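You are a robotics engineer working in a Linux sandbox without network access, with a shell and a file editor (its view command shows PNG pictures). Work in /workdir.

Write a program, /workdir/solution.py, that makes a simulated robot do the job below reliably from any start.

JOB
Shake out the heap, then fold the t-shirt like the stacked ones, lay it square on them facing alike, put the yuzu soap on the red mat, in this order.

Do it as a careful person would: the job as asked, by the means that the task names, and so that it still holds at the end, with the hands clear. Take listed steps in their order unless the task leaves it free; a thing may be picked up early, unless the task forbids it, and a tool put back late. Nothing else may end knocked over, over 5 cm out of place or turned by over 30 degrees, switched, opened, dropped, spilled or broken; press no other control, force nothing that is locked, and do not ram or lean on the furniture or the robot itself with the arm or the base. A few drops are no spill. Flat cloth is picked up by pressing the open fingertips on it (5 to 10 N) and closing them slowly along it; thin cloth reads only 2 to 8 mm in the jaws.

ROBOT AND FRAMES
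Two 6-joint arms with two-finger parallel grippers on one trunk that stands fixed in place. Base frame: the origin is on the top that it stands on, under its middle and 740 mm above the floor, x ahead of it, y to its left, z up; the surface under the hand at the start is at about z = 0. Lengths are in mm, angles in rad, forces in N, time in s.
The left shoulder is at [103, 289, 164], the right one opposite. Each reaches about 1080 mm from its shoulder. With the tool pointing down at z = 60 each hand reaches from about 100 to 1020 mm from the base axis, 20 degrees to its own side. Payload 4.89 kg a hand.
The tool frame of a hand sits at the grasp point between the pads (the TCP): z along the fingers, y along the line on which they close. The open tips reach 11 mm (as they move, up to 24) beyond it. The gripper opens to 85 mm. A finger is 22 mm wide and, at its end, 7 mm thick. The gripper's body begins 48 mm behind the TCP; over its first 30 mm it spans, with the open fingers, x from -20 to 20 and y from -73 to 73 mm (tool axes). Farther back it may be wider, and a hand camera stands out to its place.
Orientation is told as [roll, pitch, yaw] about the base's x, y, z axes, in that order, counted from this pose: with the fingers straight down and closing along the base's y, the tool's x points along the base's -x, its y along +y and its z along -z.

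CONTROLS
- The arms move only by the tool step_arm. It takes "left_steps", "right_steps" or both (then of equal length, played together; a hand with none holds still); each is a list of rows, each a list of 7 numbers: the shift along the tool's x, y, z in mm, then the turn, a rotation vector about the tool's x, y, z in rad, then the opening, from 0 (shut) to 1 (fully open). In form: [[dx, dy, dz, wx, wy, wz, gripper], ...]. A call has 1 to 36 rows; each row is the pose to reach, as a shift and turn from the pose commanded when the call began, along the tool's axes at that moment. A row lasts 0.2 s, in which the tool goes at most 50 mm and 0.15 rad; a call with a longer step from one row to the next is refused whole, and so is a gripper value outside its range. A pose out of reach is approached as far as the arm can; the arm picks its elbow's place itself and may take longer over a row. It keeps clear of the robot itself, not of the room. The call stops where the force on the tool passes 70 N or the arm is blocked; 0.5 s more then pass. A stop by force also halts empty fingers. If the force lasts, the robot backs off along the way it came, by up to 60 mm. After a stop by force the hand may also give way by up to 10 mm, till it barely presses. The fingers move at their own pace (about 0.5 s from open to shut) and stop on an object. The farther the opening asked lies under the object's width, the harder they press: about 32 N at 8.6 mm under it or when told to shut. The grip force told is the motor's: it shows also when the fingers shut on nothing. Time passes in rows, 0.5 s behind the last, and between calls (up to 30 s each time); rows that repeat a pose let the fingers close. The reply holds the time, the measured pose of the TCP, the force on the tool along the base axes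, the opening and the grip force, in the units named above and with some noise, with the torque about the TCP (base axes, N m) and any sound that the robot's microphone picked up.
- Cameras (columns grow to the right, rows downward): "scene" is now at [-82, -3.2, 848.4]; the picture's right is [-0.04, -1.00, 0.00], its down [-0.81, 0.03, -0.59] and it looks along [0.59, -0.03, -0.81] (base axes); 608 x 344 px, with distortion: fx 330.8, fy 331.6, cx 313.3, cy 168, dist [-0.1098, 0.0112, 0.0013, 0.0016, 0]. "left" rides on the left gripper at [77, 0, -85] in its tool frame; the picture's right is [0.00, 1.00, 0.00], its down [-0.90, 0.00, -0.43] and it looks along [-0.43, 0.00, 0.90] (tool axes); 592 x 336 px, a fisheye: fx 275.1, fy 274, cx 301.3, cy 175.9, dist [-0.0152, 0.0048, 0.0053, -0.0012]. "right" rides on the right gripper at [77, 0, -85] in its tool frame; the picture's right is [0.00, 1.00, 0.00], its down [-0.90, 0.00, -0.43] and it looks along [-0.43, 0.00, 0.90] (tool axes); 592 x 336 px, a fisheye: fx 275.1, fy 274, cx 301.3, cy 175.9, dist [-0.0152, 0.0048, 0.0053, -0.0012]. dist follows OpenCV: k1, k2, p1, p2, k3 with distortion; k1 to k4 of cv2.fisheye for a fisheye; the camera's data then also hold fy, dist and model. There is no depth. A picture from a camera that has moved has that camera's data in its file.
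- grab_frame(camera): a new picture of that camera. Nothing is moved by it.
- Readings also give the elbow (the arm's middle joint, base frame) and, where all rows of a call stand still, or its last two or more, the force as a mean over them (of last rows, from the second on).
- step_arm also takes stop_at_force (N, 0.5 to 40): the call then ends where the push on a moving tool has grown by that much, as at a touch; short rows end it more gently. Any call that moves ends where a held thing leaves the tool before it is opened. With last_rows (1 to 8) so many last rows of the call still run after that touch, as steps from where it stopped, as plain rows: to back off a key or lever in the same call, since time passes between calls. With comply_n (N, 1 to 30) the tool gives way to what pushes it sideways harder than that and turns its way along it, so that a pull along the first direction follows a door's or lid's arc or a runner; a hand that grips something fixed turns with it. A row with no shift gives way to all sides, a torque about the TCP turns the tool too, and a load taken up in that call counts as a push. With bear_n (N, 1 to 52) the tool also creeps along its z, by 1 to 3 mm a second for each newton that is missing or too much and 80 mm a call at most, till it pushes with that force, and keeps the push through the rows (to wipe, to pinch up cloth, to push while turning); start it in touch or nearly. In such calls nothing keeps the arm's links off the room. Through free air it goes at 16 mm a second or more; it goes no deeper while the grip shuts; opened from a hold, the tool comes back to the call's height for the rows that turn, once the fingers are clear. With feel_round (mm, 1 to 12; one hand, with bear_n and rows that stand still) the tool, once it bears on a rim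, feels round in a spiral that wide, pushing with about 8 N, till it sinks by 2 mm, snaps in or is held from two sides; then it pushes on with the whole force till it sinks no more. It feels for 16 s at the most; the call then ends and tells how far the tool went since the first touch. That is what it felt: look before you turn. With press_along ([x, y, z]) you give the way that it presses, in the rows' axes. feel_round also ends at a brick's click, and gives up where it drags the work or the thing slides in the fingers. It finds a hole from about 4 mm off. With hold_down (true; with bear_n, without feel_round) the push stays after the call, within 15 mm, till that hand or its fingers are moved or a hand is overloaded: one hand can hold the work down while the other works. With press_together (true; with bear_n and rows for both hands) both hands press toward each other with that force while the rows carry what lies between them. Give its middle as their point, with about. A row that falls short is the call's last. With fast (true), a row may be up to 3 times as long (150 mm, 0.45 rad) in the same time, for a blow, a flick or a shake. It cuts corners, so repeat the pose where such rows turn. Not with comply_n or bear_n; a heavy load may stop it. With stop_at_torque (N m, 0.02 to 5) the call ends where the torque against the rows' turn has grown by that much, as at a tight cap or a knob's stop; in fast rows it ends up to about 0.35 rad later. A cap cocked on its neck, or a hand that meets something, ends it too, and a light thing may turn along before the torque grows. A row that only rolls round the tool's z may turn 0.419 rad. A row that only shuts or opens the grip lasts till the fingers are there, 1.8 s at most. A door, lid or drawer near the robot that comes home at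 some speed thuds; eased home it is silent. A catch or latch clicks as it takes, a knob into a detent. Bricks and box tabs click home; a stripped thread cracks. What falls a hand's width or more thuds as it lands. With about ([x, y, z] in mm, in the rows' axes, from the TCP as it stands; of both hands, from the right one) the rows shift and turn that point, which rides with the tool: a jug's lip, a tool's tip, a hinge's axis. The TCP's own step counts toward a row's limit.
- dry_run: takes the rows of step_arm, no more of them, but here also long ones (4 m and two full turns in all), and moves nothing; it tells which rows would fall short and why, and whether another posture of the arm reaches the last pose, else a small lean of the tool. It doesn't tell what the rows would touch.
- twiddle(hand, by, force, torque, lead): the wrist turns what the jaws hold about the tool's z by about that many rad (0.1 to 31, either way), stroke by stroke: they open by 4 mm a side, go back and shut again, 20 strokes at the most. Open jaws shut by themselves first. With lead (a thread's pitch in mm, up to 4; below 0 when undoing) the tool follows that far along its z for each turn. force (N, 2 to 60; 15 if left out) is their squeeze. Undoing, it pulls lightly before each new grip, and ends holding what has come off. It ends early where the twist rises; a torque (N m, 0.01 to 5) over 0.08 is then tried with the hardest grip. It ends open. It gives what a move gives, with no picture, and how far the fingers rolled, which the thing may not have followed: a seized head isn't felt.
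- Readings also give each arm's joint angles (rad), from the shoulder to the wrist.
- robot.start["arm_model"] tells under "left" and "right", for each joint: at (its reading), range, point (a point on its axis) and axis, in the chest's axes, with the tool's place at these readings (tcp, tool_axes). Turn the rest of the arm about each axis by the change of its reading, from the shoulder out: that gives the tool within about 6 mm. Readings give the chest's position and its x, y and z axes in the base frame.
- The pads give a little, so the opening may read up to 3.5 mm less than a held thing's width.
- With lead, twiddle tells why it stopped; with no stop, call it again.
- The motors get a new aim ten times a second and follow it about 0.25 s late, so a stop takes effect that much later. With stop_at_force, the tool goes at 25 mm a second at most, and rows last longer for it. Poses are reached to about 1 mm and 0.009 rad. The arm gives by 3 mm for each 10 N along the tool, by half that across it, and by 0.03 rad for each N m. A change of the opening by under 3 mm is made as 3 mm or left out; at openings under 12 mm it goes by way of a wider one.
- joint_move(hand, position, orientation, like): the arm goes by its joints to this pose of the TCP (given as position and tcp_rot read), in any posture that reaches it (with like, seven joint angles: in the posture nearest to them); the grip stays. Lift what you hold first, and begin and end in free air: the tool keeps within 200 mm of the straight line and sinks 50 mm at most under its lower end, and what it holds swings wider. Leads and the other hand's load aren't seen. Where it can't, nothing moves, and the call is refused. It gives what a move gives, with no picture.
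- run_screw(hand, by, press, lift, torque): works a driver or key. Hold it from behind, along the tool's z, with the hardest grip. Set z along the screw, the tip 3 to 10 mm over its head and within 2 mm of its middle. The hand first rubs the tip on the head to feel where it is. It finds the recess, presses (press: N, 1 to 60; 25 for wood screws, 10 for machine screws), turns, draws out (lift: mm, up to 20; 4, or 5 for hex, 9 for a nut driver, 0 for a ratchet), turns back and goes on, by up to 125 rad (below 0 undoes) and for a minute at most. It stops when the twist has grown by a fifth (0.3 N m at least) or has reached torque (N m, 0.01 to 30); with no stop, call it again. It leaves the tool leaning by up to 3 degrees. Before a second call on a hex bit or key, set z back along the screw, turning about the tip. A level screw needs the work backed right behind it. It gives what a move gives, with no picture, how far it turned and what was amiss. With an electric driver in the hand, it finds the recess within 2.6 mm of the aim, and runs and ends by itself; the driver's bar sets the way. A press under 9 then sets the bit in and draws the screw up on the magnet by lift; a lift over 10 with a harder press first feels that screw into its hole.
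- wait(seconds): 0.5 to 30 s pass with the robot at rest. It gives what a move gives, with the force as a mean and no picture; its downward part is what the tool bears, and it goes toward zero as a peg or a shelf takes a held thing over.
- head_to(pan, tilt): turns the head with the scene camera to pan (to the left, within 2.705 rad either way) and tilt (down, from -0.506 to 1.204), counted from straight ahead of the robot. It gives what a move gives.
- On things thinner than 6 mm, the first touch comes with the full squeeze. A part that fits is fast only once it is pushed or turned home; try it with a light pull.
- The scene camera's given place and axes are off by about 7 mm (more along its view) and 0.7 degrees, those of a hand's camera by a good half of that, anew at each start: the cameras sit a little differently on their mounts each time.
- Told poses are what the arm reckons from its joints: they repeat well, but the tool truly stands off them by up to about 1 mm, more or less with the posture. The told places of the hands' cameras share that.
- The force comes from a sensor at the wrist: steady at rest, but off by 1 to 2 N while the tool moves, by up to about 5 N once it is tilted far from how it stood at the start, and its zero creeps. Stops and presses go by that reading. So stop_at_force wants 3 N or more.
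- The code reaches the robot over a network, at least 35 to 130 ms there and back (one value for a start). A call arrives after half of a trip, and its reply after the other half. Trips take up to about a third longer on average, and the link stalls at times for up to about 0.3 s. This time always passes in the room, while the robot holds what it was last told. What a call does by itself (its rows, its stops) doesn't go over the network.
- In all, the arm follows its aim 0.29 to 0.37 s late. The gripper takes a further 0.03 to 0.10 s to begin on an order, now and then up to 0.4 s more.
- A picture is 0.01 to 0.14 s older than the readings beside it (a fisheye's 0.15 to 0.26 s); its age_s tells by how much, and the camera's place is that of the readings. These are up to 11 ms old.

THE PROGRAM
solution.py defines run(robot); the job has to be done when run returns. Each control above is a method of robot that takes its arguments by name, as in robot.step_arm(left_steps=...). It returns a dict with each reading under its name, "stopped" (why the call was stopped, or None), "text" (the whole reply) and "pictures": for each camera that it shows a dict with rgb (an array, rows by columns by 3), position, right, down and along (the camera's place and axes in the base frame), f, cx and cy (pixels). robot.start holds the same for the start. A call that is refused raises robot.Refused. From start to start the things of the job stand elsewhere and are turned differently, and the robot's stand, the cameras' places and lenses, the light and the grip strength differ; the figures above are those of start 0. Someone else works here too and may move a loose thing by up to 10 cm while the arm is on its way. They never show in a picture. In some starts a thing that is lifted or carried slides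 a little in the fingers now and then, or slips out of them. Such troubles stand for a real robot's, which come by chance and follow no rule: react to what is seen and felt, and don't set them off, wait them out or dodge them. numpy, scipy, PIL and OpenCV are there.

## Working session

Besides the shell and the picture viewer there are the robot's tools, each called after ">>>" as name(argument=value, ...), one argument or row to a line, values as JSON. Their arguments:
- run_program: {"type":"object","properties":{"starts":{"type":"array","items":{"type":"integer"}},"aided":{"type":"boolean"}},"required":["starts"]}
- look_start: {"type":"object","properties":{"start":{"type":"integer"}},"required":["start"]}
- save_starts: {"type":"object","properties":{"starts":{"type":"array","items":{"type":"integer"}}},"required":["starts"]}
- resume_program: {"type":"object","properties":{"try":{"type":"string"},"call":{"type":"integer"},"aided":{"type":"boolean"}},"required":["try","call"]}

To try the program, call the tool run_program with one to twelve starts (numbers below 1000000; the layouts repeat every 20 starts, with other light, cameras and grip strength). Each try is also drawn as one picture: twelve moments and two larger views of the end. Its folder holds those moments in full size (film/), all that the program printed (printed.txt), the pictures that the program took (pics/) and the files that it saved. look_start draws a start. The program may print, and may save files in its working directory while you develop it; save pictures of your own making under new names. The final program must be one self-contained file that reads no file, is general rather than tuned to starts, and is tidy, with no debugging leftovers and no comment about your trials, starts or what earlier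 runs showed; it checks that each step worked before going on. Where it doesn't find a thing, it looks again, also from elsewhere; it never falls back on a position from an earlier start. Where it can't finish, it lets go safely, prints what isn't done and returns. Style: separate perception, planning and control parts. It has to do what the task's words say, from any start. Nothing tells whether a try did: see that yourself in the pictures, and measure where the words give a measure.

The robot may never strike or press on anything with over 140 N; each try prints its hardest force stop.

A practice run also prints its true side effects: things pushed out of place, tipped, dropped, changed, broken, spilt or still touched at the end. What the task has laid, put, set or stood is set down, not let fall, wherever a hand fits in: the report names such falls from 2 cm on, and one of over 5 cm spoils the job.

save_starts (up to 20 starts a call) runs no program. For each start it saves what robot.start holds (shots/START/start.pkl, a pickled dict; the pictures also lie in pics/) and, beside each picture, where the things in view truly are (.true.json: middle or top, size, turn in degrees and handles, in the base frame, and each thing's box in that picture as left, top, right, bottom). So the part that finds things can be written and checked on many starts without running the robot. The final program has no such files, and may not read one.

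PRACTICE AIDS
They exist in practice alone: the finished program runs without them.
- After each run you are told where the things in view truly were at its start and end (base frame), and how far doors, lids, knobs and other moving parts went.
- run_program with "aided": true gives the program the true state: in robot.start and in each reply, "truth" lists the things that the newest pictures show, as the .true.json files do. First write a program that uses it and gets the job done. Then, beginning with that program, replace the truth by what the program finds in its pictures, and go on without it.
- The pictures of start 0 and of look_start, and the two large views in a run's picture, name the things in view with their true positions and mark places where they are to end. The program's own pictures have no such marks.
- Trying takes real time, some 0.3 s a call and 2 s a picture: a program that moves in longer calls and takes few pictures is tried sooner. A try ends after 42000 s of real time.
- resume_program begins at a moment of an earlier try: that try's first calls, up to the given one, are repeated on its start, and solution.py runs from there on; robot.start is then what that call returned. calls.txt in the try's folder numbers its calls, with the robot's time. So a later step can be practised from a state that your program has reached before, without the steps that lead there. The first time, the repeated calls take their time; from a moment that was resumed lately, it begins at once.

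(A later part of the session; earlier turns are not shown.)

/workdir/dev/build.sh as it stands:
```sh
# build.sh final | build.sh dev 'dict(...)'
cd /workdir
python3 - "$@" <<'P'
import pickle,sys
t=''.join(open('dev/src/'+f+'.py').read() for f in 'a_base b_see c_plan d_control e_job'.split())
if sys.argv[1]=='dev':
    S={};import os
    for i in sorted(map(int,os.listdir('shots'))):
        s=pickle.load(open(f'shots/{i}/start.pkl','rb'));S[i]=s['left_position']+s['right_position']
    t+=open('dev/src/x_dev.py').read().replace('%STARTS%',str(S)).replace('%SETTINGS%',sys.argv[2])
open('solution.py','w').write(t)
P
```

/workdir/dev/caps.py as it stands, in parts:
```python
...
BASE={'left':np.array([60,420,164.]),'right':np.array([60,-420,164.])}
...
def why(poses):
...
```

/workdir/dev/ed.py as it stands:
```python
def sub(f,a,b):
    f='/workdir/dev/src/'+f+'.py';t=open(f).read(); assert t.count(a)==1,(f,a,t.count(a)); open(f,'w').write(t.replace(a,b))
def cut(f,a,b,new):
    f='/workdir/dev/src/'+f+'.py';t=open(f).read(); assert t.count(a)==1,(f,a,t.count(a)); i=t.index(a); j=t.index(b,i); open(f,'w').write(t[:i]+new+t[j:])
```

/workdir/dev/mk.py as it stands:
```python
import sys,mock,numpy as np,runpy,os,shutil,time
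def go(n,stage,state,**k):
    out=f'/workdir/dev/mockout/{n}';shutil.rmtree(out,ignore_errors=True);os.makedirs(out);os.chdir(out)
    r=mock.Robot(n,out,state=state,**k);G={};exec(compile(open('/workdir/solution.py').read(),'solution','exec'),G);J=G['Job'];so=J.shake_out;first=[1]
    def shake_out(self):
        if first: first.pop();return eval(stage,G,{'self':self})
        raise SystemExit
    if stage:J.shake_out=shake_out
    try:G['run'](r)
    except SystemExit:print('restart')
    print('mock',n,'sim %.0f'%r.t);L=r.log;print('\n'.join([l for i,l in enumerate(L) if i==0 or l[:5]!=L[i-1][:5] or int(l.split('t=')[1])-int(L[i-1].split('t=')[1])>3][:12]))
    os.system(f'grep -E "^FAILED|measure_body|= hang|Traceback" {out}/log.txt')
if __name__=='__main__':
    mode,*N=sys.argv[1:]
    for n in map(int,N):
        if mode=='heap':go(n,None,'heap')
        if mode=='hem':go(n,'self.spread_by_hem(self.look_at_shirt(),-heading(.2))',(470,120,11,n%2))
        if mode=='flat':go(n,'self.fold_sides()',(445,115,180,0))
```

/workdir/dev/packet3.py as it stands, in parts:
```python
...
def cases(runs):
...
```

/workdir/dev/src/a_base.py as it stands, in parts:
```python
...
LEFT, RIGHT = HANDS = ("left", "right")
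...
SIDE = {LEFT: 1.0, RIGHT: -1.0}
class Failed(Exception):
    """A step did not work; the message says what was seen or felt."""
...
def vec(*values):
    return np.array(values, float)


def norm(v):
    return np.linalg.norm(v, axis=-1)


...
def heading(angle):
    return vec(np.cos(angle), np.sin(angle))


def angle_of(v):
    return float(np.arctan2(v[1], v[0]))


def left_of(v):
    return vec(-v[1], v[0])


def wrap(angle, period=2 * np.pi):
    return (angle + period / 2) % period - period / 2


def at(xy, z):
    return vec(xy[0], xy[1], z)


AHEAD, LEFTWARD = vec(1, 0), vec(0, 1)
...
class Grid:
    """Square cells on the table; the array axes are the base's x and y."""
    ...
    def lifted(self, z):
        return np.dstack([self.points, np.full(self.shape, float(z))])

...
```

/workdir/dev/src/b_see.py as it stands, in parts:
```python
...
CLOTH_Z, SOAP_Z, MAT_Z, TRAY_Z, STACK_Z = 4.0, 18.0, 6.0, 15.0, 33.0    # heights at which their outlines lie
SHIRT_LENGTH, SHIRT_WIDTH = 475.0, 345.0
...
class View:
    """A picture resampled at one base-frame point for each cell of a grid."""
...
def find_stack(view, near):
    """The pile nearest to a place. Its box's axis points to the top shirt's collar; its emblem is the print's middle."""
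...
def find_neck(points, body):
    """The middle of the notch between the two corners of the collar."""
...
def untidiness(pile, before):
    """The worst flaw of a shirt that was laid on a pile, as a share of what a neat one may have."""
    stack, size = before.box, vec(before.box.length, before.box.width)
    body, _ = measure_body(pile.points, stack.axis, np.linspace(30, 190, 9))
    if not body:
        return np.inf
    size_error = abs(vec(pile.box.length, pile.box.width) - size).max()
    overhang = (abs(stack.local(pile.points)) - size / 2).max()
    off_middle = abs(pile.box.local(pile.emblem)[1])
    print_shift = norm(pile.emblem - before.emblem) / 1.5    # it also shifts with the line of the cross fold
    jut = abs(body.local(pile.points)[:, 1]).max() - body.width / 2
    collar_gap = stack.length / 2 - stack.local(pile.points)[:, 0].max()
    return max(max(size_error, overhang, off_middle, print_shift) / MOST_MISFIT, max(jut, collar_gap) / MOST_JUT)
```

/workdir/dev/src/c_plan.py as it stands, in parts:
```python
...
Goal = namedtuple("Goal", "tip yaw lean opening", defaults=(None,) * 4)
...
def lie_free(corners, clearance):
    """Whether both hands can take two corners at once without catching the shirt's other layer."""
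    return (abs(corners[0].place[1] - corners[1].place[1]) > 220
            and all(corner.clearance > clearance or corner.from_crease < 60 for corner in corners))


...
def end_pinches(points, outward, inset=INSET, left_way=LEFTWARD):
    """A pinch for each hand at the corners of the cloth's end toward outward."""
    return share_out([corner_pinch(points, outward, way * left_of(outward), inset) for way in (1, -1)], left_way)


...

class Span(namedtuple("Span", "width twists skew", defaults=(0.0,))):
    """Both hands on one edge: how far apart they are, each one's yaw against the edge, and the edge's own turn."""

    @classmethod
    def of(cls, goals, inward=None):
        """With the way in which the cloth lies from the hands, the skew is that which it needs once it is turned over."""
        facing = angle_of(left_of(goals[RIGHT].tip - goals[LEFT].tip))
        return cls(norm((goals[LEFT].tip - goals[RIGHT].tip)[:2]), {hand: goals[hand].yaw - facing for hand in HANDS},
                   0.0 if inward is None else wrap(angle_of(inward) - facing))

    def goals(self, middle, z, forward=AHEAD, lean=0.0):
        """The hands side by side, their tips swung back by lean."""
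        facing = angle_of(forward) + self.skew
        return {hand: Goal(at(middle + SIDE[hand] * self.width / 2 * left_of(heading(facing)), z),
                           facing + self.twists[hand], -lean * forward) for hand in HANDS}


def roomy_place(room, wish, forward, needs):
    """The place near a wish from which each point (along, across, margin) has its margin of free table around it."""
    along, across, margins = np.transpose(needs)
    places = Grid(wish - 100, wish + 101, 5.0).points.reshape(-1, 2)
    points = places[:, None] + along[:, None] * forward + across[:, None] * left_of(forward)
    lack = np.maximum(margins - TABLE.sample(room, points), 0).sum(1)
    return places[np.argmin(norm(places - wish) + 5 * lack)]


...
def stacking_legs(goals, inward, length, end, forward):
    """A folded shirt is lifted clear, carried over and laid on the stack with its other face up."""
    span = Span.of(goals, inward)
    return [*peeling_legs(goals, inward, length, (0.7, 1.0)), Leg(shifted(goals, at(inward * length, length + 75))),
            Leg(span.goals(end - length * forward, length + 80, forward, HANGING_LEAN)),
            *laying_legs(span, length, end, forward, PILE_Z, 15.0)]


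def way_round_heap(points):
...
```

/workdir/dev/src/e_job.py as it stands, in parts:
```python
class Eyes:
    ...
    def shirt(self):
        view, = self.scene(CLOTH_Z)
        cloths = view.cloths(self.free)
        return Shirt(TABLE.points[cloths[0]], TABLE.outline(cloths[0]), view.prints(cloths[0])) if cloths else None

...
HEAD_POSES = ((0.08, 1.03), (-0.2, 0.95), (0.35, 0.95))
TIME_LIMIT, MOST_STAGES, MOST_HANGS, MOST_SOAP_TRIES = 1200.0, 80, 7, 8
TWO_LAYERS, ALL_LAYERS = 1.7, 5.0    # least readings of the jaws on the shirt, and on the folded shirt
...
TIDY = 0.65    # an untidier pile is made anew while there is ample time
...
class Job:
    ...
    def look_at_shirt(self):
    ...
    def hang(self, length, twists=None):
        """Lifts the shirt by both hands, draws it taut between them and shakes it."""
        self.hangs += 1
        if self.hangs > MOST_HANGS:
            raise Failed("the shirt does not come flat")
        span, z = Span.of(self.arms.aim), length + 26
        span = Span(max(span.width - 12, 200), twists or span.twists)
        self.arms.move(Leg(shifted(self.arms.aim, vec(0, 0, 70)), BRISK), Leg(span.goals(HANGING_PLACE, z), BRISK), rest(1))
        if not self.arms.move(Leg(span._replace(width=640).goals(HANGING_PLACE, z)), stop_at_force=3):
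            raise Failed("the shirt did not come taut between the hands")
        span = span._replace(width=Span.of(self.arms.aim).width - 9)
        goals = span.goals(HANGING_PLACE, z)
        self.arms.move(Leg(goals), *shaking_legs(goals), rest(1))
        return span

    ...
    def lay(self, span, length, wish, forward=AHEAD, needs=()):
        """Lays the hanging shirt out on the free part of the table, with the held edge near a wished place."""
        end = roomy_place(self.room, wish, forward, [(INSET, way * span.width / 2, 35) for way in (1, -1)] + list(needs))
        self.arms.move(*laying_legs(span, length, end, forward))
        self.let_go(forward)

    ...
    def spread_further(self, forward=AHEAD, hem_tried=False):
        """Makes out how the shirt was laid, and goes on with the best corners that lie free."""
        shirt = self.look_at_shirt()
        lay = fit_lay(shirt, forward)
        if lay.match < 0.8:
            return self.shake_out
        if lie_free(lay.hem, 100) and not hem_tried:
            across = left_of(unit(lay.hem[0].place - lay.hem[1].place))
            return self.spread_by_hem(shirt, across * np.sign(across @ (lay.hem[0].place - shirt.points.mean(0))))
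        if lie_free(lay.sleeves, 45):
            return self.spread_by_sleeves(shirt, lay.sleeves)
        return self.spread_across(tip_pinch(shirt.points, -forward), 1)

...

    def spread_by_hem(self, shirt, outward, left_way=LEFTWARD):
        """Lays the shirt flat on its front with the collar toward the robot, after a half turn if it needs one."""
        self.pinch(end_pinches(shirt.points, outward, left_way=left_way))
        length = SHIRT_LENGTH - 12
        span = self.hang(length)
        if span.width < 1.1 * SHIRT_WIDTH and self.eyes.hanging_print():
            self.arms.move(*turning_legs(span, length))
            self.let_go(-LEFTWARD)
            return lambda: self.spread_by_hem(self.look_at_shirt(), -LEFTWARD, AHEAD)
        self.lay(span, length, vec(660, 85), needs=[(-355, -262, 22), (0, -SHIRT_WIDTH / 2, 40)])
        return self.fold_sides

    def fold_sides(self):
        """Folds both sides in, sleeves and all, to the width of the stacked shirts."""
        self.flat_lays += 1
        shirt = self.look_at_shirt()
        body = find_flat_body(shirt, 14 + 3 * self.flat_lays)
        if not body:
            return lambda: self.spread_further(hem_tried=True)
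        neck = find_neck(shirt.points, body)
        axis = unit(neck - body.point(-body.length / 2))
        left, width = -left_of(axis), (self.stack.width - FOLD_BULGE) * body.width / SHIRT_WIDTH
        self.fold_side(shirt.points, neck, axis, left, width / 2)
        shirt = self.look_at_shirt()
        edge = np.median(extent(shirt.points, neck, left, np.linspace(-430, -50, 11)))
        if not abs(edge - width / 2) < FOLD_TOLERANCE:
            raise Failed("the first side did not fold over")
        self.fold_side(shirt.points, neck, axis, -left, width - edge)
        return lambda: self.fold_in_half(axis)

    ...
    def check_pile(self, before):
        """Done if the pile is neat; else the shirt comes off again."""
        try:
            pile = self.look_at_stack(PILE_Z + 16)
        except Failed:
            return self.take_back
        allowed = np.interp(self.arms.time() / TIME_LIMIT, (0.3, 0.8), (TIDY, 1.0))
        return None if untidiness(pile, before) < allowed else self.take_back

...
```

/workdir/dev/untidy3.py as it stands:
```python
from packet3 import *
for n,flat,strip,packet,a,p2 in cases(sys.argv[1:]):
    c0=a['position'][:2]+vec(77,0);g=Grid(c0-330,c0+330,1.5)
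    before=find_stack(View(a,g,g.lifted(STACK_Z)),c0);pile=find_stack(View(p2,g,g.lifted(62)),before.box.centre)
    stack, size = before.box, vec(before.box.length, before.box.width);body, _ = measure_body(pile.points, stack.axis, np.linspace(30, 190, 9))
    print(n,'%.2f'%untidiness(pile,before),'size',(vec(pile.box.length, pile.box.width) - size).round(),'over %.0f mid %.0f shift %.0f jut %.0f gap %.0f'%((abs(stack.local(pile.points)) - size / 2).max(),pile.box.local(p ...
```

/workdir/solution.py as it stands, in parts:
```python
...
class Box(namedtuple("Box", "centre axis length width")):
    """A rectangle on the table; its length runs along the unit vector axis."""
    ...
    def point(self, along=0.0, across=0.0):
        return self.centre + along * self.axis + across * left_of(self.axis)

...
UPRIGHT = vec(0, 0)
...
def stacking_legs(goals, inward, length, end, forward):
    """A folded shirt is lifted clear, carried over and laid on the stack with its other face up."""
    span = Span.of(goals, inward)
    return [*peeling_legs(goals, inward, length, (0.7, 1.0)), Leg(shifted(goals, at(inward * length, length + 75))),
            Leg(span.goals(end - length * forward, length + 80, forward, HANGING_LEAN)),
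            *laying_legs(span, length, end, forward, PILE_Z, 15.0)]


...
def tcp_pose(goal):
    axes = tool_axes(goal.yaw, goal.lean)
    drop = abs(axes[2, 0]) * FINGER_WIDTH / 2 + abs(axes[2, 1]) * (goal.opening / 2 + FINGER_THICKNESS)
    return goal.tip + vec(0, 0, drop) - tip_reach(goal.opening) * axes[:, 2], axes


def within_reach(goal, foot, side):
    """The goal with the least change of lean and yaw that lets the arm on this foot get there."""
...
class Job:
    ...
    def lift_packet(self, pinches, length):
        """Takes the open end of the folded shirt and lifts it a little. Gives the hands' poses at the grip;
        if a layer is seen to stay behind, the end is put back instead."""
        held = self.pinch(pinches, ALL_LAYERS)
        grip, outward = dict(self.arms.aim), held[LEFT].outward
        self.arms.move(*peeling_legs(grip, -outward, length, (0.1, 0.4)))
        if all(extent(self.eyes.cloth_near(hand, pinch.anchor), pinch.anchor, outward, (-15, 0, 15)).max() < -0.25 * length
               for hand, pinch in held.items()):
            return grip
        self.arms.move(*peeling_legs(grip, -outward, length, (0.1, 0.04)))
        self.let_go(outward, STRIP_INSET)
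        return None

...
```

```bash
cd /workdir/dev; for f in ../runs/0{17,19,20,21,26}_*/log.txt; do grep "= hanging_print" $f | awk '{printf substr($3,1,1)} END{print ""}'; done | sort | uniq -c; cat > /tmp/e2.py <<'EOF'
import sys;sys.path.insert(0,'/workdir/dev')
from ed import sub,cut
cut('c_plan','class Span(','def roomy_place','''class Span(namedtuple("Span", "width twists skew splay", defaults=(0.0, 0.0))):
    """Both hands on one edge: how far apart they are, each one's yaw against the edge, the edge's own turn,
    and the angle by which their wrists lean apart."""

    @classmethod
    def of(cls, goals, inward=None):
        """With the way in which the cloth lies from the hands, it is the span that fits once the cloth is turned over."""
        facing = angle_of(left_of(goals[RIGHT].tip - goals[LEFT].tip))
        skew = 0.0 if inward is None else wrap(angle_of(inward) - facing)
        twists = {hand: goals[hand].yaw - facing - 2 * skew for hand in HANDS}
        return cls(norm((goals[LEFT].tip - goals[RIGHT].tip)[:2]), twists, skew)

    def goals(self, middle, z, forward=AHEAD, lean=0.0):
        """The hands side by side, their tips swung back by lean."""
        facing = angle_of(forward) + self.skew
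        outward = {hand: SIDE[hand] * left_of(heading(facing)) for hand in HANDS}
        return {hand: Goal(at(middle + self.width / 2 * outward[hand], z), facing + self.twists[hand],
                           -lean * forward - self.splay * outward[hand]) for hand in HANDS}


''')
sub('c_plan','''    """A folded shirt is lifted clear, carried over and laid on the stack with its other face up."""
    span = Span.of(goals, inward)
''','''    """A folded shirt is lifted clear, carried over and laid on the stack with its other face up.

    Over a stack that is turned far to the left, the wrists lean apart so that they don't meet.
    """
    span = Span.of(goals, inward)
    span = span._replace(splay=np.interp(angle_of(forward) + span.skew, (0.3, 0.7), (0.0, 0.14)))
''')
sub('b_see','''    if not body:
        return np.inf
''','''    grown = len(pile.points) > 0.92 * len(before.points)    # a pile that is lower than assumed looks smaller
    if not (body and grown):
        return np.inf
''')
sub('e_job','''        self.hangs += 1
        if self.hangs > MOST_HANGS:
            raise Failed("the shirt does not come flat")
''','''        self.hangs += 1
''')
sub('e_job','''        if lie_free(lay.sleeves, 45):
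''','''        if self.hangs >= MOST_HANGS:
            return self.shake_out
        if lie_free(lay.sleeves, 45):
''')
sub('e_job','''    def spread_by_hem(self, shirt, outward, left_way=LEFTWARD):''','''    def spread_by_hem(self, shirt, outward, turned=False):''')
sub('e_job','''end_pinches(shirt.points, outward, left_way=left_way))''','''end_pinches(shirt.points, outward, left_way=AHEAD if turned else LEFTWARD))''')
sub('e_job','''        if span.width < 1.1 * SHIRT_WIDTH and''','''        if not turned and span.width < 1.1 * SHIRT_WIDTH and''')
sub('e_job','''self.look_at_shirt(), -LEFTWARD, AHEAD)''','''self.look_at_shirt(), -LEFTWARD, turned=True)''')
sub('e_job','''        neck = find_neck(shirt.points, body)
''','''        self.shakes = 0
        neck = find_neck(shirt.points, body)
''')
sub('e_job','= 1200.0, 80, 7, 8','= 1600.0, 100, 7, 8')
sub('e_job','(0.3, 0.8), (TIDY, 1.0)','(0.25, 0.7), (TIDY, 1.0)')
EOF
python3 /tmp/e2.py; cat > area3.py <<'EOF'
from packet3 import *
o=[]
for n,flat,strip,packet,a,p2 in cases(sys.argv[1:]):
    c0=a['position'][:2]+vec(77,0);g=Grid(c0-330,c0+330,1.5)
    before=find_stack(View(a,g,g.lifted(STACK_Z)),c0);pile=find_stack(View(p2,g,g.lifted(62)),before.box.centre);bare=find_stack(View(a,g,g.lifted(62)),c0)
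    o.append((len(pile.points)/len(before.points),len(bare.points)/len(before.points),untidiness(bare,before)))
o=np.array(o);np.set_printoptions(precision=3);print(np.sort(o[:,0]));print(o[:,1].min(),o[:,1].max(),o[:,2].min())
EOF
python3 area3.py 020 021 026 027 028
```

```text
      2 
     23 F
      2 FF
      1 FFF
      1 FFFFFF
      2 FTF
     18 TF
[0.968 0.978 0.993 1.013 1.024 1.024 1.027 1.029 1.03  1.034 1.035 1.036 1.037 1.046 1.047 1.047 1.048 1.048 1.05  1.052 1.054 1.056 1.056 1.057 1.058 1.06  1.06  1.06  1.061 1.061 1.062 1.062 1.062
 1.066 1.066 1.067 1.069 1.071 1.071 1.072 1.073 1.075 1.076 1.078 1.078 1.078 1.081 1.081 1.081 1.085 1.089 1.09  1.091 1.091 1.098 1.099 1.101 1.101 1.102 1.146]
0.8721264367816092 0.8779253935984114 infgrep: ../runs/019_*/log.txt: No such file or directory
```

```bash
cd /workdir/dev; sh build.sh dev 'dict(FOLD_TOLERANCE=100,TIDY=100)'; sed -i 's/< -0.25 \* length/< 1e9/' ../solution.py; timeout 250 python3 mk.py flat 1 2>&1 | tail -3 | cut -c1-200; timeout 300 python3 mk.py hem 8 2>&1 | tail -5 | cut -c1-200; sh build.sh final; cp -r src old/src030; cd ..; python3 - <<'EOF'
import sys;sys.path.insert(0,'dev')
import caps
from solution import *
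for yaw,skew,w in((.47,.18,154),(.47,0,165),(.35,0,165),(0,0,165),(-.4,-.1,165)):
    S=Box(vec(460,-364),heading(yaw),244,215);l=left_of(heading(-skew))
    grip={h:Goal(at(vec(350,80)+SIDE[h]*w/2*l,0),-SIDE[h]*np.pi/2,UPRIGHT,0.) for h in HANDS}
    legs=[L for L in stacking_legs(grip,AHEAD,193,S.point(84,3),S.axis)[3:] if L.goals]
    print(yaw,skew,[caps.why({h:tcp_pose(within_reach(g._replace(opening=0.),caps.BASE[h],SIDE[h])) for h,g in L.goals.items()}) for L in legs],[round(g.yaw-yaw,2) for g in legs[-1].goals.values()])
EOF
tail -3 solution.py
```

```text
= measure_body (([ 482.26 -340.25] [1.   0.04] 320.09 208.69) 22.54)
mock 1 sim 121

= measure_body (([473.34  69.26] [-1.   -0.07] 464.39 200.38) 19.95)
= measure_body (([444.78  69.18] [-0.99 -0.14] 242.51 207.17) 12.72)
= measure_body (([ 478.52 -352.57] [0.88 0.47] 268.23 208.77) 18.69)
mock 8 sim 313

0.47 0.18 [(49, 'lfar'), (52, 'L7R6'), (87, 'L7R6'), (84, 'L7R6')] [-1.57, 1.57]
0.47 0 [(39, 'lfar'), (47, 'L7R6'), (85, 'L7R6'), (82, 'L7R6')] [-1.57, 1.57]
0.35 0 [(28, 'lfar'), (39, 'lfar'), (50, 'lfar'), (47, 'lfar')] [-1.57, 1.57]
0 0 [(18, 'lfar'), (35, 'lfar'), (11, 'lfar'), (12, 'lfar')] [-1.57, 1.57]
-0.4 -0.1 [(1, 'lfar'), (16, 'lfar'), (17, 'lfar'), (17, 'lfar')] [-1.57, 1.57]
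            break
        steps.pop(0)
    job.withdraw()
```

>>> run_program(
  starts=[140,141,142,143,146,147,149,150,154,156,159,168],
)

```text
start 140: the program ran to its end; ended at 275 s after 161 calls; force stops 0; side effects: none; picture: runs/030_start140/film.png
truly, at the start (base frame, mm): blue t-shirt middle [463.0, 106.0, 37.0], its own corners (two of the hem, then the upper outer ends) [[469.0, 179.0, 3.0], [484.0, 94.0, 20.0], [361.0, 94.0, 1.0], [541.0, 158.0, 1.0]], the middle of its top edge [412.0, 15.0, 3.0], 16% lying open; yuzu soap middle [684.0, 380.0, 12.0], turned -116.0 degrees; red mat top [531.0, -524.0, 6.0], turned -71.0 degrees; folded blue t-shirt middle [465.0, -356.0, 36.0], turned -70.0 degrees; folded blue t-shirt middle [478.0, -357.0, 15.0], turned -72.0 degrees
truly, at the end (base frame, mm): blue t-shirt middle [450.0, -356.0, 59.0], its own corners (two of the hem, then the upper outer ends) [[538.0, -284.0, 58.0], [562.0, -397.0, 57.0], [468.0, -328.0, 52.0], [472.0, -364.0, 61.0]], the middle of its top edge [571.0, -302.0, 55.0], 28% lying open; yuzu soap middle [533.0, -523.0, 19.0], turned 19.0 degrees; red mat top [531.0, -524.0, 6.0], turned -71.0 degrees; black guest tray middle [491.0, -408.0, 10.0], turned -71.0 degrees; folded blue t-shirt middle [465.0, -356.0, 36.0], turned -70.0 degrees; folded blue t-shirt middle [478.0, -357.0, 15.0], turned -72.0 degrees

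start 141: the program ran to its end; ended at 295 s after 158 calls; force stops 0; side effects: none; picture: runs/030_start141/film.png
truly, at the start (base frame, mm): blue t-shirt middle [423.0, 113.0, 35.0], its own corners (two of the hem, then the upper outer ends) [[361.0, 92.0, 1.0], [415.0, 136.0, 1.0], [527.0, 96.0, 2.0], [444.0, 73.0, 1.0]], the middle of its top edge [437.0, 91.0, 77.0], 17% lying open; yuzu soap middle [659.0, 415.0, 12.0], turned -69.0 degrees; red mat top [458.0, -517.0, 6.0], turned -85.0 degrees; folded blue t-shirt middle [434.0, -338.0, 36.0], turned -83.0 degrees; folded blue t-shirt middle [448.0, -338.0, 15.0], turned -86.0 degrees
truly, at the end (base frame, mm): blue t-shirt middle [419.0, -339.0, 60.0], its own corners (two of the hem, then the upper outer ends) [[523.0, -268.0, 64.0], [527.0, -380.0, 54.0], [476.0, -387.0, 56.0], [432.0, -265.0, 58.0]], the middle of its top edge [532.0, -307.0, 57.0], 27% lying open; yuzu soap middle [457.0, -520.0, 19.0], turned -175.0 degrees; red mat top [458.0, -517.0, 6.0], turned -85.0 degrees; black guest tray middle [446.0, -394.0, 10.0], turned -85.0 degrees; folded blue t-shirt middle [434.0, -338.0, 36.0], turned -83.0 degrees; folded blue t-shirt middle [448.0, -338.0, 15.0], turned -86.0 degrees

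start 142: the program ran to its end; ended at 318 s after 179 calls; force stops 0; side effects: none; picture: runs/030_start142/film.png
truly, at the start (base frame, mm): blue t-shirt middle [440.0, 164.0, 37.0], its own corners (two of the hem, then the upper outer ends) [[442.0, 237.0, 3.0], [462.0, 152.0, 20.0], [340.0, 145.0, 1.0], [516.0, 220.0, 1.0]], the middle of its top edge [395.0, 70.0, 3.0], 16% lying open; yuzu soap middle [656.0, 444.0, 12.0], turned -86.0 degrees; red mat top [416.0, -522.0, 6.0], turned -108.0 degrees
truly, at the end (base frame, mm): blue t-shirt middle [460.0, -348.0, 59.0], its own corners (two of the hem, then the upper outer ends) [[582.0, -335.0, 56.0], [542.0, -425.0, 56.0], [445.0, -414.0, 57.0], [508.0, -326.0, 63.0]], the middle of its top edge [575.0, -376.0, 53.0], 28% lying open; yuzu soap middle [413.0, -520.0, 19.0], turned 162.0 degrees; red mat top [416.0, -522.0, 6.0], turned -108.0 degrees; black guest tray middle [454.0, -405.0, 10.0], turned -108.0 degrees; folded blue t-shirt middle [465.0, -348.0, 36.0], turned -107.0 degrees; folded blue t-shirt middle [472.0, -358.0, 15.0], turned -109.0 degrees

start 143: the program ran to its end; ended at 272 s after 144 calls; force stops 0; side effects: none; picture: runs/030_start143/film.png
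truly, at the start (base frame, mm): blue t-shirt middle [429.0, 141.0, 35.0], its own corners (two of the hem, then the upper outer ends) [[370.0, 113.0, 1.0], [419.0, 162.0, 1.0], [535.0, 134.0, 2.0], [455.0, 102.0, 1.0]], the middle of its top edge [445.0, 120.0, 77.0], 17% lying open; yuzu soap middle [532.0, 392.0, 12.0], turned -115.0 degrees; red mat top [516.0, -540.0, 6.0], turned -86.0 degrees; folded blue t-shirt middle [496.0, -361.0, 36.0], turned -85.0 degrees; folded blue t-shirt middle [508.0, -366.0, 15.0], turned -87.0 degrees; black guest tray middle [507.0, -417.0, 10.0], turned -86.0 degrees
truly, at the end (base frame, mm): blue t-shirt middle [476.0, -360.0, 60.0], its own corners (two of the hem, then the upper outer ends) [[585.0, -327.0, 57.0], [582.0, -400.0, 51.0], [515.0, -376.0, 51.0], [494.0, -383.0, 61.0]], the middle of its top edge [605.0, -340.0, 50.0], 29% lying open; yuzu soap middle [518.0, -536.0, 19.0], turned 4.0 degrees; red mat top [516.0, -540.0, 6.0], turned -86.0 degrees; black guest tray middle [507.0, -417.0, 10.0], turned -86.0 degrees; folded blue t-shirt middle [508.0, -366.0, 15.0], turned -87.0 degrees

start 146: the program ran to its end; ended at 346 s after 180 calls; force stops 0; side effects: none; picture: runs/030_start146/film.png
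truly, at the start (base frame, mm): blue t-shirt middle [450.0, 167.0, 35.0], its own corners (two of the hem, then the upper outer ends) [[509.0, 195.0, 1.0], [461.0, 146.0, 1.0], [345.0, 174.0, 2.0], [424.0, 206.0, 1.0]], the middle of its top edge [434.0, 188.0, 77.0], 17% lying open; yuzu soap middle [560.0, 326.0, 12.0], turned -123.0 degrees; red mat top [504.0, -557.0, 6.0], turned -96.0 degrees; folded blue t-shirt middle [517.0, -377.0, 36.0], turned -95.0 degrees
truly, at the end (base frame, mm): blue t-shirt middle [499.0, -378.0, 61.0], its own corners (two of the hem, then the upper outer ends) [[603.0, -353.0, 63.0], [586.0, -430.0, 55.0], [538.0, -382.0, 62.0], [493.0, -397.0, 57.0]], the middle of its top edge [618.0, -385.0, 48.0], 27% lying open; yuzu soap middle [502.0, -558.0, 19.0], turned -6.0 degrees; red mat top [504.0, -557.0, 6.0], turned -96.0 degrees; black guest tray middle [518.0, -435.0, 10.0], turned -96.0 degrees; folded blue t-shirt middle [517.0, -377.0, 36.0], turned -95.0 degrees; folded blue t-shirt middle [526.0, -392.0, 15.0], turned -98.0 degrees

start 147: the program ran to its end; ended at 248 s after 138 calls; force stops 0; side effects: none; picture: runs/030_start147/film.png
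truly, at the start (base frame, mm): blue t-shirt middle [450.0, 121.0, 35.0], its own corners (two of the hem, then the upper outer ends) [[512.0, 140.0, 1.0], [457.0, 98.0, 1.0], [346.0, 143.0, 2.0], [430.0, 163.0, 1.0]], the middle of its top edge [437.0, 144.0, 77.0], 17% lying open; yuzu soap middle [569.0, 341.0, 12.0], turned -132.0 degrees; red mat top [441.0, -550.0, 6.0], turned -81.0 degrees; folded blue t-shirt middle [406.0, -374.0, 36.0], turned -80.0 degrees; folded blue t-shirt middle [420.0, -373.0, 15.0], turned -82.0 degrees
truly, at the end (base frame, mm): blue t-shirt middle [393.0, -372.0, 59.0], its own corners (two of the hem, then the upper outer ends) [[488.0, -306.0, 55.0], [511.0, -403.0, 58.0], [389.0, -362.0, 56.0], [417.0, -364.0, 57.0]], the middle of its top edge [516.0, -357.0, 54.0], 29% lying open; yuzu soap middle [442.0, -554.0, 19.0], turned 9.0 degrees; red mat top [441.0, -550.0, 6.0], turned -81.0 degrees; black guest tray middle [422.0, -429.0, 10.0], turned -81.0 degrees; folded blue t-shirt middle [420.0, -373.0, 15.0], turned -82.0 degrees

start 149: the program ran to its end; ended at 243 s after 138 calls; force stops 0; side effects: none; picture: runs/030_start149/film.png
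truly, at the start (base frame, mm): blue t-shirt middle [439.0, 120.0, 37.0], its own corners (two of the hem, then the upper outer ends) [[432.0, 47.0, 3.0], [418.0, 133.0, 20.0], [540.0, 131.0, 1.0], [360.0, 69.0, 1.0]], the middle of its top edge [491.0, 211.0, 3.0], 17% lying open; yuzu soap middle [579.0, 465.0, 12.0], turned -81.0 degrees; red mat top [427.0, -553.0, 6.0], turned -105.0 degrees; folded blue t-shirt middle [466.0, -377.0, 36.0], turned -103.0 degrees
truly, at the end (base frame, mm): blue t-shirt middle [460.0, -375.0, 59.0], its own corners (two of the hem, then the upper outer ends) [[580.0, -372.0, 61.0], [535.0, -452.0, 54.0], [512.0, -419.0, 61.0], [445.0, -397.0, 51.0]], the middle of its top edge [578.0, -385.0, 58.0], 28% lying open; yuzu soap middle [426.0, -555.0, 19.0], turned 166.0 degrees; red mat top [427.0, -553.0, 6.0], turned -105.0 degrees; black guest tray middle [458.0, -434.0, 10.0], turned -105.0 degrees; folded blue t-shirt middle [466.0, -377.0, 36.0], turned -103.0 degrees; folded blue t-shirt middle [473.0, -393.0, 15.0], turned -106.0 degrees

start 150: the program ran to its end; ended at 369 s after 190 calls; force stops 0; side effects: none; picture: runs/030_start150/film.png
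truly, at the start (base frame, mm): blue t-shirt middle [468.0, 129.0, 37.0], its own corners (two of the hem, then the upper outer ends) [[476.0, 202.0, 3.0], [490.0, 116.0, 20.0], [367.0, 118.0, 1.0], [548.0, 180.0, 1.0]], the middle of its top edge [417.0, 39.0, 3.0], 16% lying open; yuzu soap middle [609.0, 393.0, 12.0], turned -85.0 degrees; red mat top [492.0, -516.0, 6.0], turned -97.0 degrees; folded blue t-shirt middle [507.0, -336.0, 36.0], turned -96.0 degrees; folded blue t-shirt middle [516.0, -348.0, 15.0], turned -98.0 degrees; black guest tray middle [507.0, -394.0, 10.0], turned -97.0 degrees
truly, at the end (base frame, mm): blue t-shirt middle [503.0, -338.0, 59.0], its own corners (two of the hem, then the upper outer ends) [[610.0, -300.0, 57.0], [604.0, -388.0, 58.0], [516.0, -313.0, 56.0], [526.0, -354.0, 58.0]], the middle of its top edge [625.0, -350.0, 47.0], 28% lying open; yuzu soap middle [491.0, -520.0, 19.0], turned 173.0 degrees; red mat top [492.0, -516.0, 6.0], turned -97.0 degrees; black guest tray middle [507.0, -394.0, 10.0], turned -97.0 degrees; folded blue t-shirt middle [507.0, -336.0, 36.0], turned -96.0 degrees; folded blue t-shirt middle [516.0, -348.0, 15.0], turned -98.0 degrees

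start 154: the program ran to its end; ended at 473 s after 256 calls; force stops 0; side effects: none; picture: runs/030_start154/film.png
truly, at the start (base frame, mm): blue t-shirt middle [446.0, 82.0, 35.0], its own corners (two of the hem, then the upper outer ends) [[508.0, 100.0, 1.0], [452.0, 59.0, 1.0], [343.0, 106.0, 2.0], [426.0, 124.0, 1.0]], the middle of its top edge [433.0, 105.0, 77.0], 17% lying open; yuzu soap middle [564.0, 404.0, 12.0], turned -82.0 degrees; red mat top [314.0, -619.0, 6.0], turned -115.0 degrees
truly, at the end (base frame, mm): blue t-shirt middle [381.0, -461.0, 59.0], its own corners (two of the hem, then the upper outer ends) [[516.0, -467.0, 68.0], [462.0, -537.0, 59.0], [387.0, -539.0, 56.0], [406.0, -442.0, 51.0]], the middle of its top edge [491.0, -495.0, 63.0], 27% lying open; yuzu soap middle [311.0, -617.0, 19.0], turned 154.0 degrees; red mat top [314.0, -619.0, 6.0], turned -116.0 degrees; black guest tray middle [367.0, -508.0, 10.0], turned -116.0 degrees; folded blue t-shirt middle [385.0, -454.0, 36.0], turned -114.0 degrees; folded blue t-shirt middle [390.0, -466.0, 15.0], turned -117.0 degrees

start 156: the program ran to its end; ended at 290 s after 158 calls; force stops 0; side effects: none; picture: runs/030_start156/film.png
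truly, at the start (base frame, mm): blue t-shirt middle [451.0, 122.0, 37.0], its own corners (two of the hem, then the upper outer ends) [[457.0, 195.0, 3.0], [472.0, 110.0, 20.0], [350.0, 109.0, 1.0], [529.0, 175.0, 1.0]], the middle of its top edge [401.0, 31.0, 3.0], 16% lying open; yuzu soap middle [613.0, 391.0, 12.0], turned -84.0 degrees; red mat top [520.0, -523.0, 6.0], turned -70.0 degrees; folded blue t-shirt middle [452.0, -355.0, 36.0], turned -69.0 degrees; folded blue t-shirt middle [465.0, -356.0, 15.0], turned -72.0 degrees
truly, at the end (base frame, mm): blue t-shirt middle [447.0, -351.0, 59.0], its own corners (two of the hem, then the upper outer ends) [[543.0, -279.0, 56.0], [577.0, -351.0, 58.0], [435.0, -340.0, 64.0], [429.0, -300.0, 61.0]], the middle of its top edge [563.0, -319.0, 52.0], 27% lying open; yuzu soap middle [520.0, -522.0, 19.0], turned -160.0 degrees; red mat top [520.0, -523.0, 6.0], turned -70.0 degrees; black guest tray middle [478.0, -407.0, 10.0], turned -70.0 degrees; folded blue t-shirt middle [452.0, -355.0, 36.0], turned -69.0 degrees; folded blue t-shirt middle [465.0, -356.0, 15.0], turned -72.0 degrees

start 159: the program ran to its end; ended at 529 s after 278 calls; force stops 0; side effects: none; picture: runs/030_start159/film.png
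truly, at the start (base frame, mm): blue t-shirt middle [410.0, 113.0, 35.0], its own corners (two of the hem, then the upper outer ends) [[351.0, 88.0, 1.0], [400.0, 135.0, 1.0], [516.0, 103.0, 2.0], [435.0, 74.0, 1.0]], the middle of its top edge [426.0, 92.0, 77.0], 17% lying open; yuzu soap middle [620.0, 321.0, 12.0], turned -113.0 degrees; red mat top [536.0, -522.0, 6.0], turned -67.0 degrees; folded blue t-shirt middle [458.0, -359.0, 36.0], turned -66.0 degrees; folded blue t-shirt middle [471.0, -360.0, 15.0], turned -68.0 degrees; black guest tray middle [487.0, -409.0, 10.0], turned -67.0 degrees
truly, at the end (base frame, mm): blue t-shirt middle [449.0, -366.0, 58.0], its own corners (two of the hem, then the upper outer ends) [[540.0, -290.0, 58.0], [563.0, -386.0, 55.0], [524.0, -400.0, 66.0], [480.0, -304.0, 56.0]], the middle of its top edge [552.0, -302.0, 55.0], 29% lying open; yuzu soap middle [534.0, -526.0, 19.0], turned 22.0 degrees; red mat top [536.0, -522.0, 6.0], turned -67.0 degrees; black guest tray middle [487.0, -409.0, 10.0], turned -67.0 degrees; folded blue t-shirt middle [458.0, -359.0, 36.0], turned -66.0 degrees; folded blue t-shirt middle [471.0, -360.0, 15.0], turned -68.0 degrees

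start 168: the program ran to its end; ended at 293 s after 156 calls; force stops 0; side effects: none; picture: runs/030_start168/film.png
truly, at the start (base frame, mm): blue t-shirt middle [399.0, 155.0, 37.0], its own corners (two of the hem, then the upper outer ends) [[397.0, 82.0, 3.0], [377.0, 166.0, 20.0], [499.0, 174.0, 1.0], [324.0, 98.0, 1.0]], the middle of its top edge [444.0, 249.0, 3.0], 17% lying open; yuzu soap middle [619.0, 490.0, 12.0], turned -106.0 degrees; red mat top [544.0, -523.0, 6.0], turned -65.0 degrees
truly, at the end (base frame, mm): blue t-shirt middle [452.0, -367.0, 59.0], its own corners (two of the hem, then the upper outer ends) [[532.0, -281.0, 59.0], [583.0, -363.0, 52.0], [457.0, -327.0, 51.0], [489.0, -389.0, 58.0]], the middle of its top edge [560.0, -303.0, 53.0], 28% lying open; yuzu soap middle [542.0, -520.0, 19.0], turned 26.0 degrees; red mat top [544.0, -523.0, 6.0], turned -65.0 degrees; black guest tray middle [491.0, -412.0, 10.0], turned -65.0 degrees; folded blue t-shirt middle [460.0, -364.0, 36.0], turned -63.0 degrees; folded blue t-shirt middle [473.0, -365.0, 15.0], turned -66.0 degrees
```

```bash
cd /workdir; cat runs/030_*/printed.txt; cd dev; python3 pile3.py 030 /tmp/pile30.png; python3 untidy3.py 030; python3 redo3.py 030 /tmp/redo30.png
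```

```text
140 stack [-3. -4.] 239 217 pile along [-130.  123.] across [-110.  110.] ('box', 251, 218, 2, 'print', [-35.0, -1.0], [-37.0, 4.0]) corners [92. 98.] [-126.  104.] [-120. -108.] [107. -99.]
141 stack [-1.7 -3.3] 238 216 pile along [-130.  113.] across [-114.  106.] ('box', 243, 221, 0, 'print', [-32.0, -1.0], [-35.0, 4.0]) corners [ 95. 104.] [-120.  100.] [-123. -106.] [  91. -104.]
142 stack [-4.  -3.3] 238 217 pile along [-119.  127.] across [-115.  106.] ('box', 246, 220, 0, 'print', [-18.0, -1.0], [-37.0, 6.0]) corners [117.  99.] [-111.  105.] [-109. -111.] [  97. -103.]
143 stack [-3.  -1.3] 239 216 pile along [-131.  116.] across [-109.  116.] ('box', 247, 226, 0, 'print', [-44.0, 10.0], [-36.0, 6.0]) corners [ 86. 106.] [-126.  107.] [-121. -105.] [  86. -102.]
146 stack [-3.5 -4.4] 237 216 pile along [-126.  115.] across [-117.  107.] ('box', 240, 224, 1, 'print', [-39.0, -1.0], [-37.0, 5.0]) corners [106.  85.] [-121.  104.] [-108. -112.] [  79. -106.]
147 stack [-0.1 -4.4] 240 219 pile along [-126.  122.] across [-119.  111.] ('box', 245, 229, 2, 'print', [-37.0, 3.0], [-34.0, 4.0]) corners [ 99. 103.] [-125.  105.] [-107. -116.] [103. -98.]
149 stack [-3. -4.] 239 216 pile along [-123.  125.] across [-115.  115.] ('box', 239, 226, -4, 'print', [-33.0, 10.0], [-36.0, 6.0]) corners [116.  94.] [-107.  108.] [-121. -103.] [  92. -114.]
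150 stack [-3.5 -7.4] 237 216 pile along [-119.  130.] across [-121.  101.] ('box', 249, 222, 1, 'print', [-16.0, -3.0], [-37.0, 2.0]) corners [116.  92.] [-116.  101.] [-109. -117.] [ 104. -109.]
154 stack [-3. -4.] 236 216 pile along [-118.  126.] across [-120.   96.] ('box', 244, 216, 0, 'print', [-23.0, -4.0], [-36.0, 5.0]) corners [118.  88.] [-108.   93.] [-110. -113.] [108. -97.]
156 stack [ 0.8 -2.6] 238 218 pile along [-115.  134.] across [-103.  108.] ('box', 248, 207, -3, 'print', [-18.0, -4.0], [-32.0, 5.0]) corners [107.  96.] [-108.  105.] [-108.  -92.] [111. -98.]
159 stack [-3.8 -4.1] 238 215 pile along [-131.  115.] across [-116.  110.] ('box', 244, 225, -2, 'print', [-27.0, 8.0], [-37.0, 3.0]) corners [ 98. 101.] [-117.  107.] [-121. -112.] [100. -95.]
168 stack [-1.3  1.8] 237 216 pile along [-124.  124.] across [-105.  111.] ('box', 246, 213, 1, 'print', [-33.0, 5.0], [-35.0, 9.0]) corners [101. 107.] [-121.  101.] [-117.  -97.] [105. -97.]
140 0.50 size [13.  1.] over 7 mid -2 shift 5 jut 2 gap -7 turn 1
141 0.39 size [5. 4.] over 10 mid 3 shift 6 jut 6 gap 4 turn -1
142 0.55 size [8. 4.] over 13 mid 4 shift 21 jut 6 gap -13 turn 0
143 0.44 size [ 8. 10.] over 11 mid 7 shift 9 jut 2 gap -1 turn -1
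146 0.32 size [2. 8.] over 4 mid 3 shift 6 jut 4 gap 0 turn 0
147 0.41 size [ 5. 10.] over 7 mid 4 shift 3 jut 3 gap -1 turn -0
149 0.45 size [0. 9.] over 11 mid 9 shift 5 jut 2 gap -9 turn -2
150 0.56 size [11.  6.] over 14 mid 6 shift 21 jut 4 gap -14 turn 0
154 0.52 size [ 8. -0.] over 11 mid 8 shift 16 jut 8 gap -11 turn 3
156 0.58 size [ 10. -10.] over 15 mid -6 shift 17 jut 1 gap -15 turn -2
159 0.52 size [ 6. 10.] over 9 mid 13 shift 11 jut 3 gap -1 turn -2
168 0.34 size [ 8. -3.] over 7 mid 2 shift 5 jut 1 gap -7 turn 2
140 True park pics 4 till 38.0 | stack looks at [7.4, 198.5, 223.4] | mat pics 14
141 True park pics 4 till 36.7 | stack looks at [7.3, 243.2, 268.2] | mat pics 6
142 True park pics 7 till 50.2 | stack looks at [6.8, 268.5, 292.8] | mat pics 6
143 True park pics 4 till 35.4 | stack looks at [5.5, 222.6, 247.6] | mat pics 6
146 True park pics 4 till 33.8 | stack looks at [5.1, 297.3, 321.5] | mat pics 6
147 True park pics 4 till 34.1 | stack looks at [5.5, 194.7, 220.9] | mat pics 6
149 True park pics 4 till 33.3 | stack looks at [5.6, 195.6, 219.3] | mat pics 6
150 True park pics 4 till 35.0 | stack looks at [5.7, 319.2, 344.7] | mat pics 6
154 True park pics 4 till 36.5 | stack looks at [7.0, 190.8, 418.4, 443.2] | mat pics 8
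156 True park pics 4 till 34.8 | stack looks at [5.0, 240.0, 264.4] | mat pics 6
159 True park pics 4 till 34.1 | stack looks at [5.1, 199.5, 223.7, 479.8, 504.2] | mat pics 6
168 True park pics 4 till 36.0 | stack looks at [7.0, 240.8, 266.8] | mat pics 6
```

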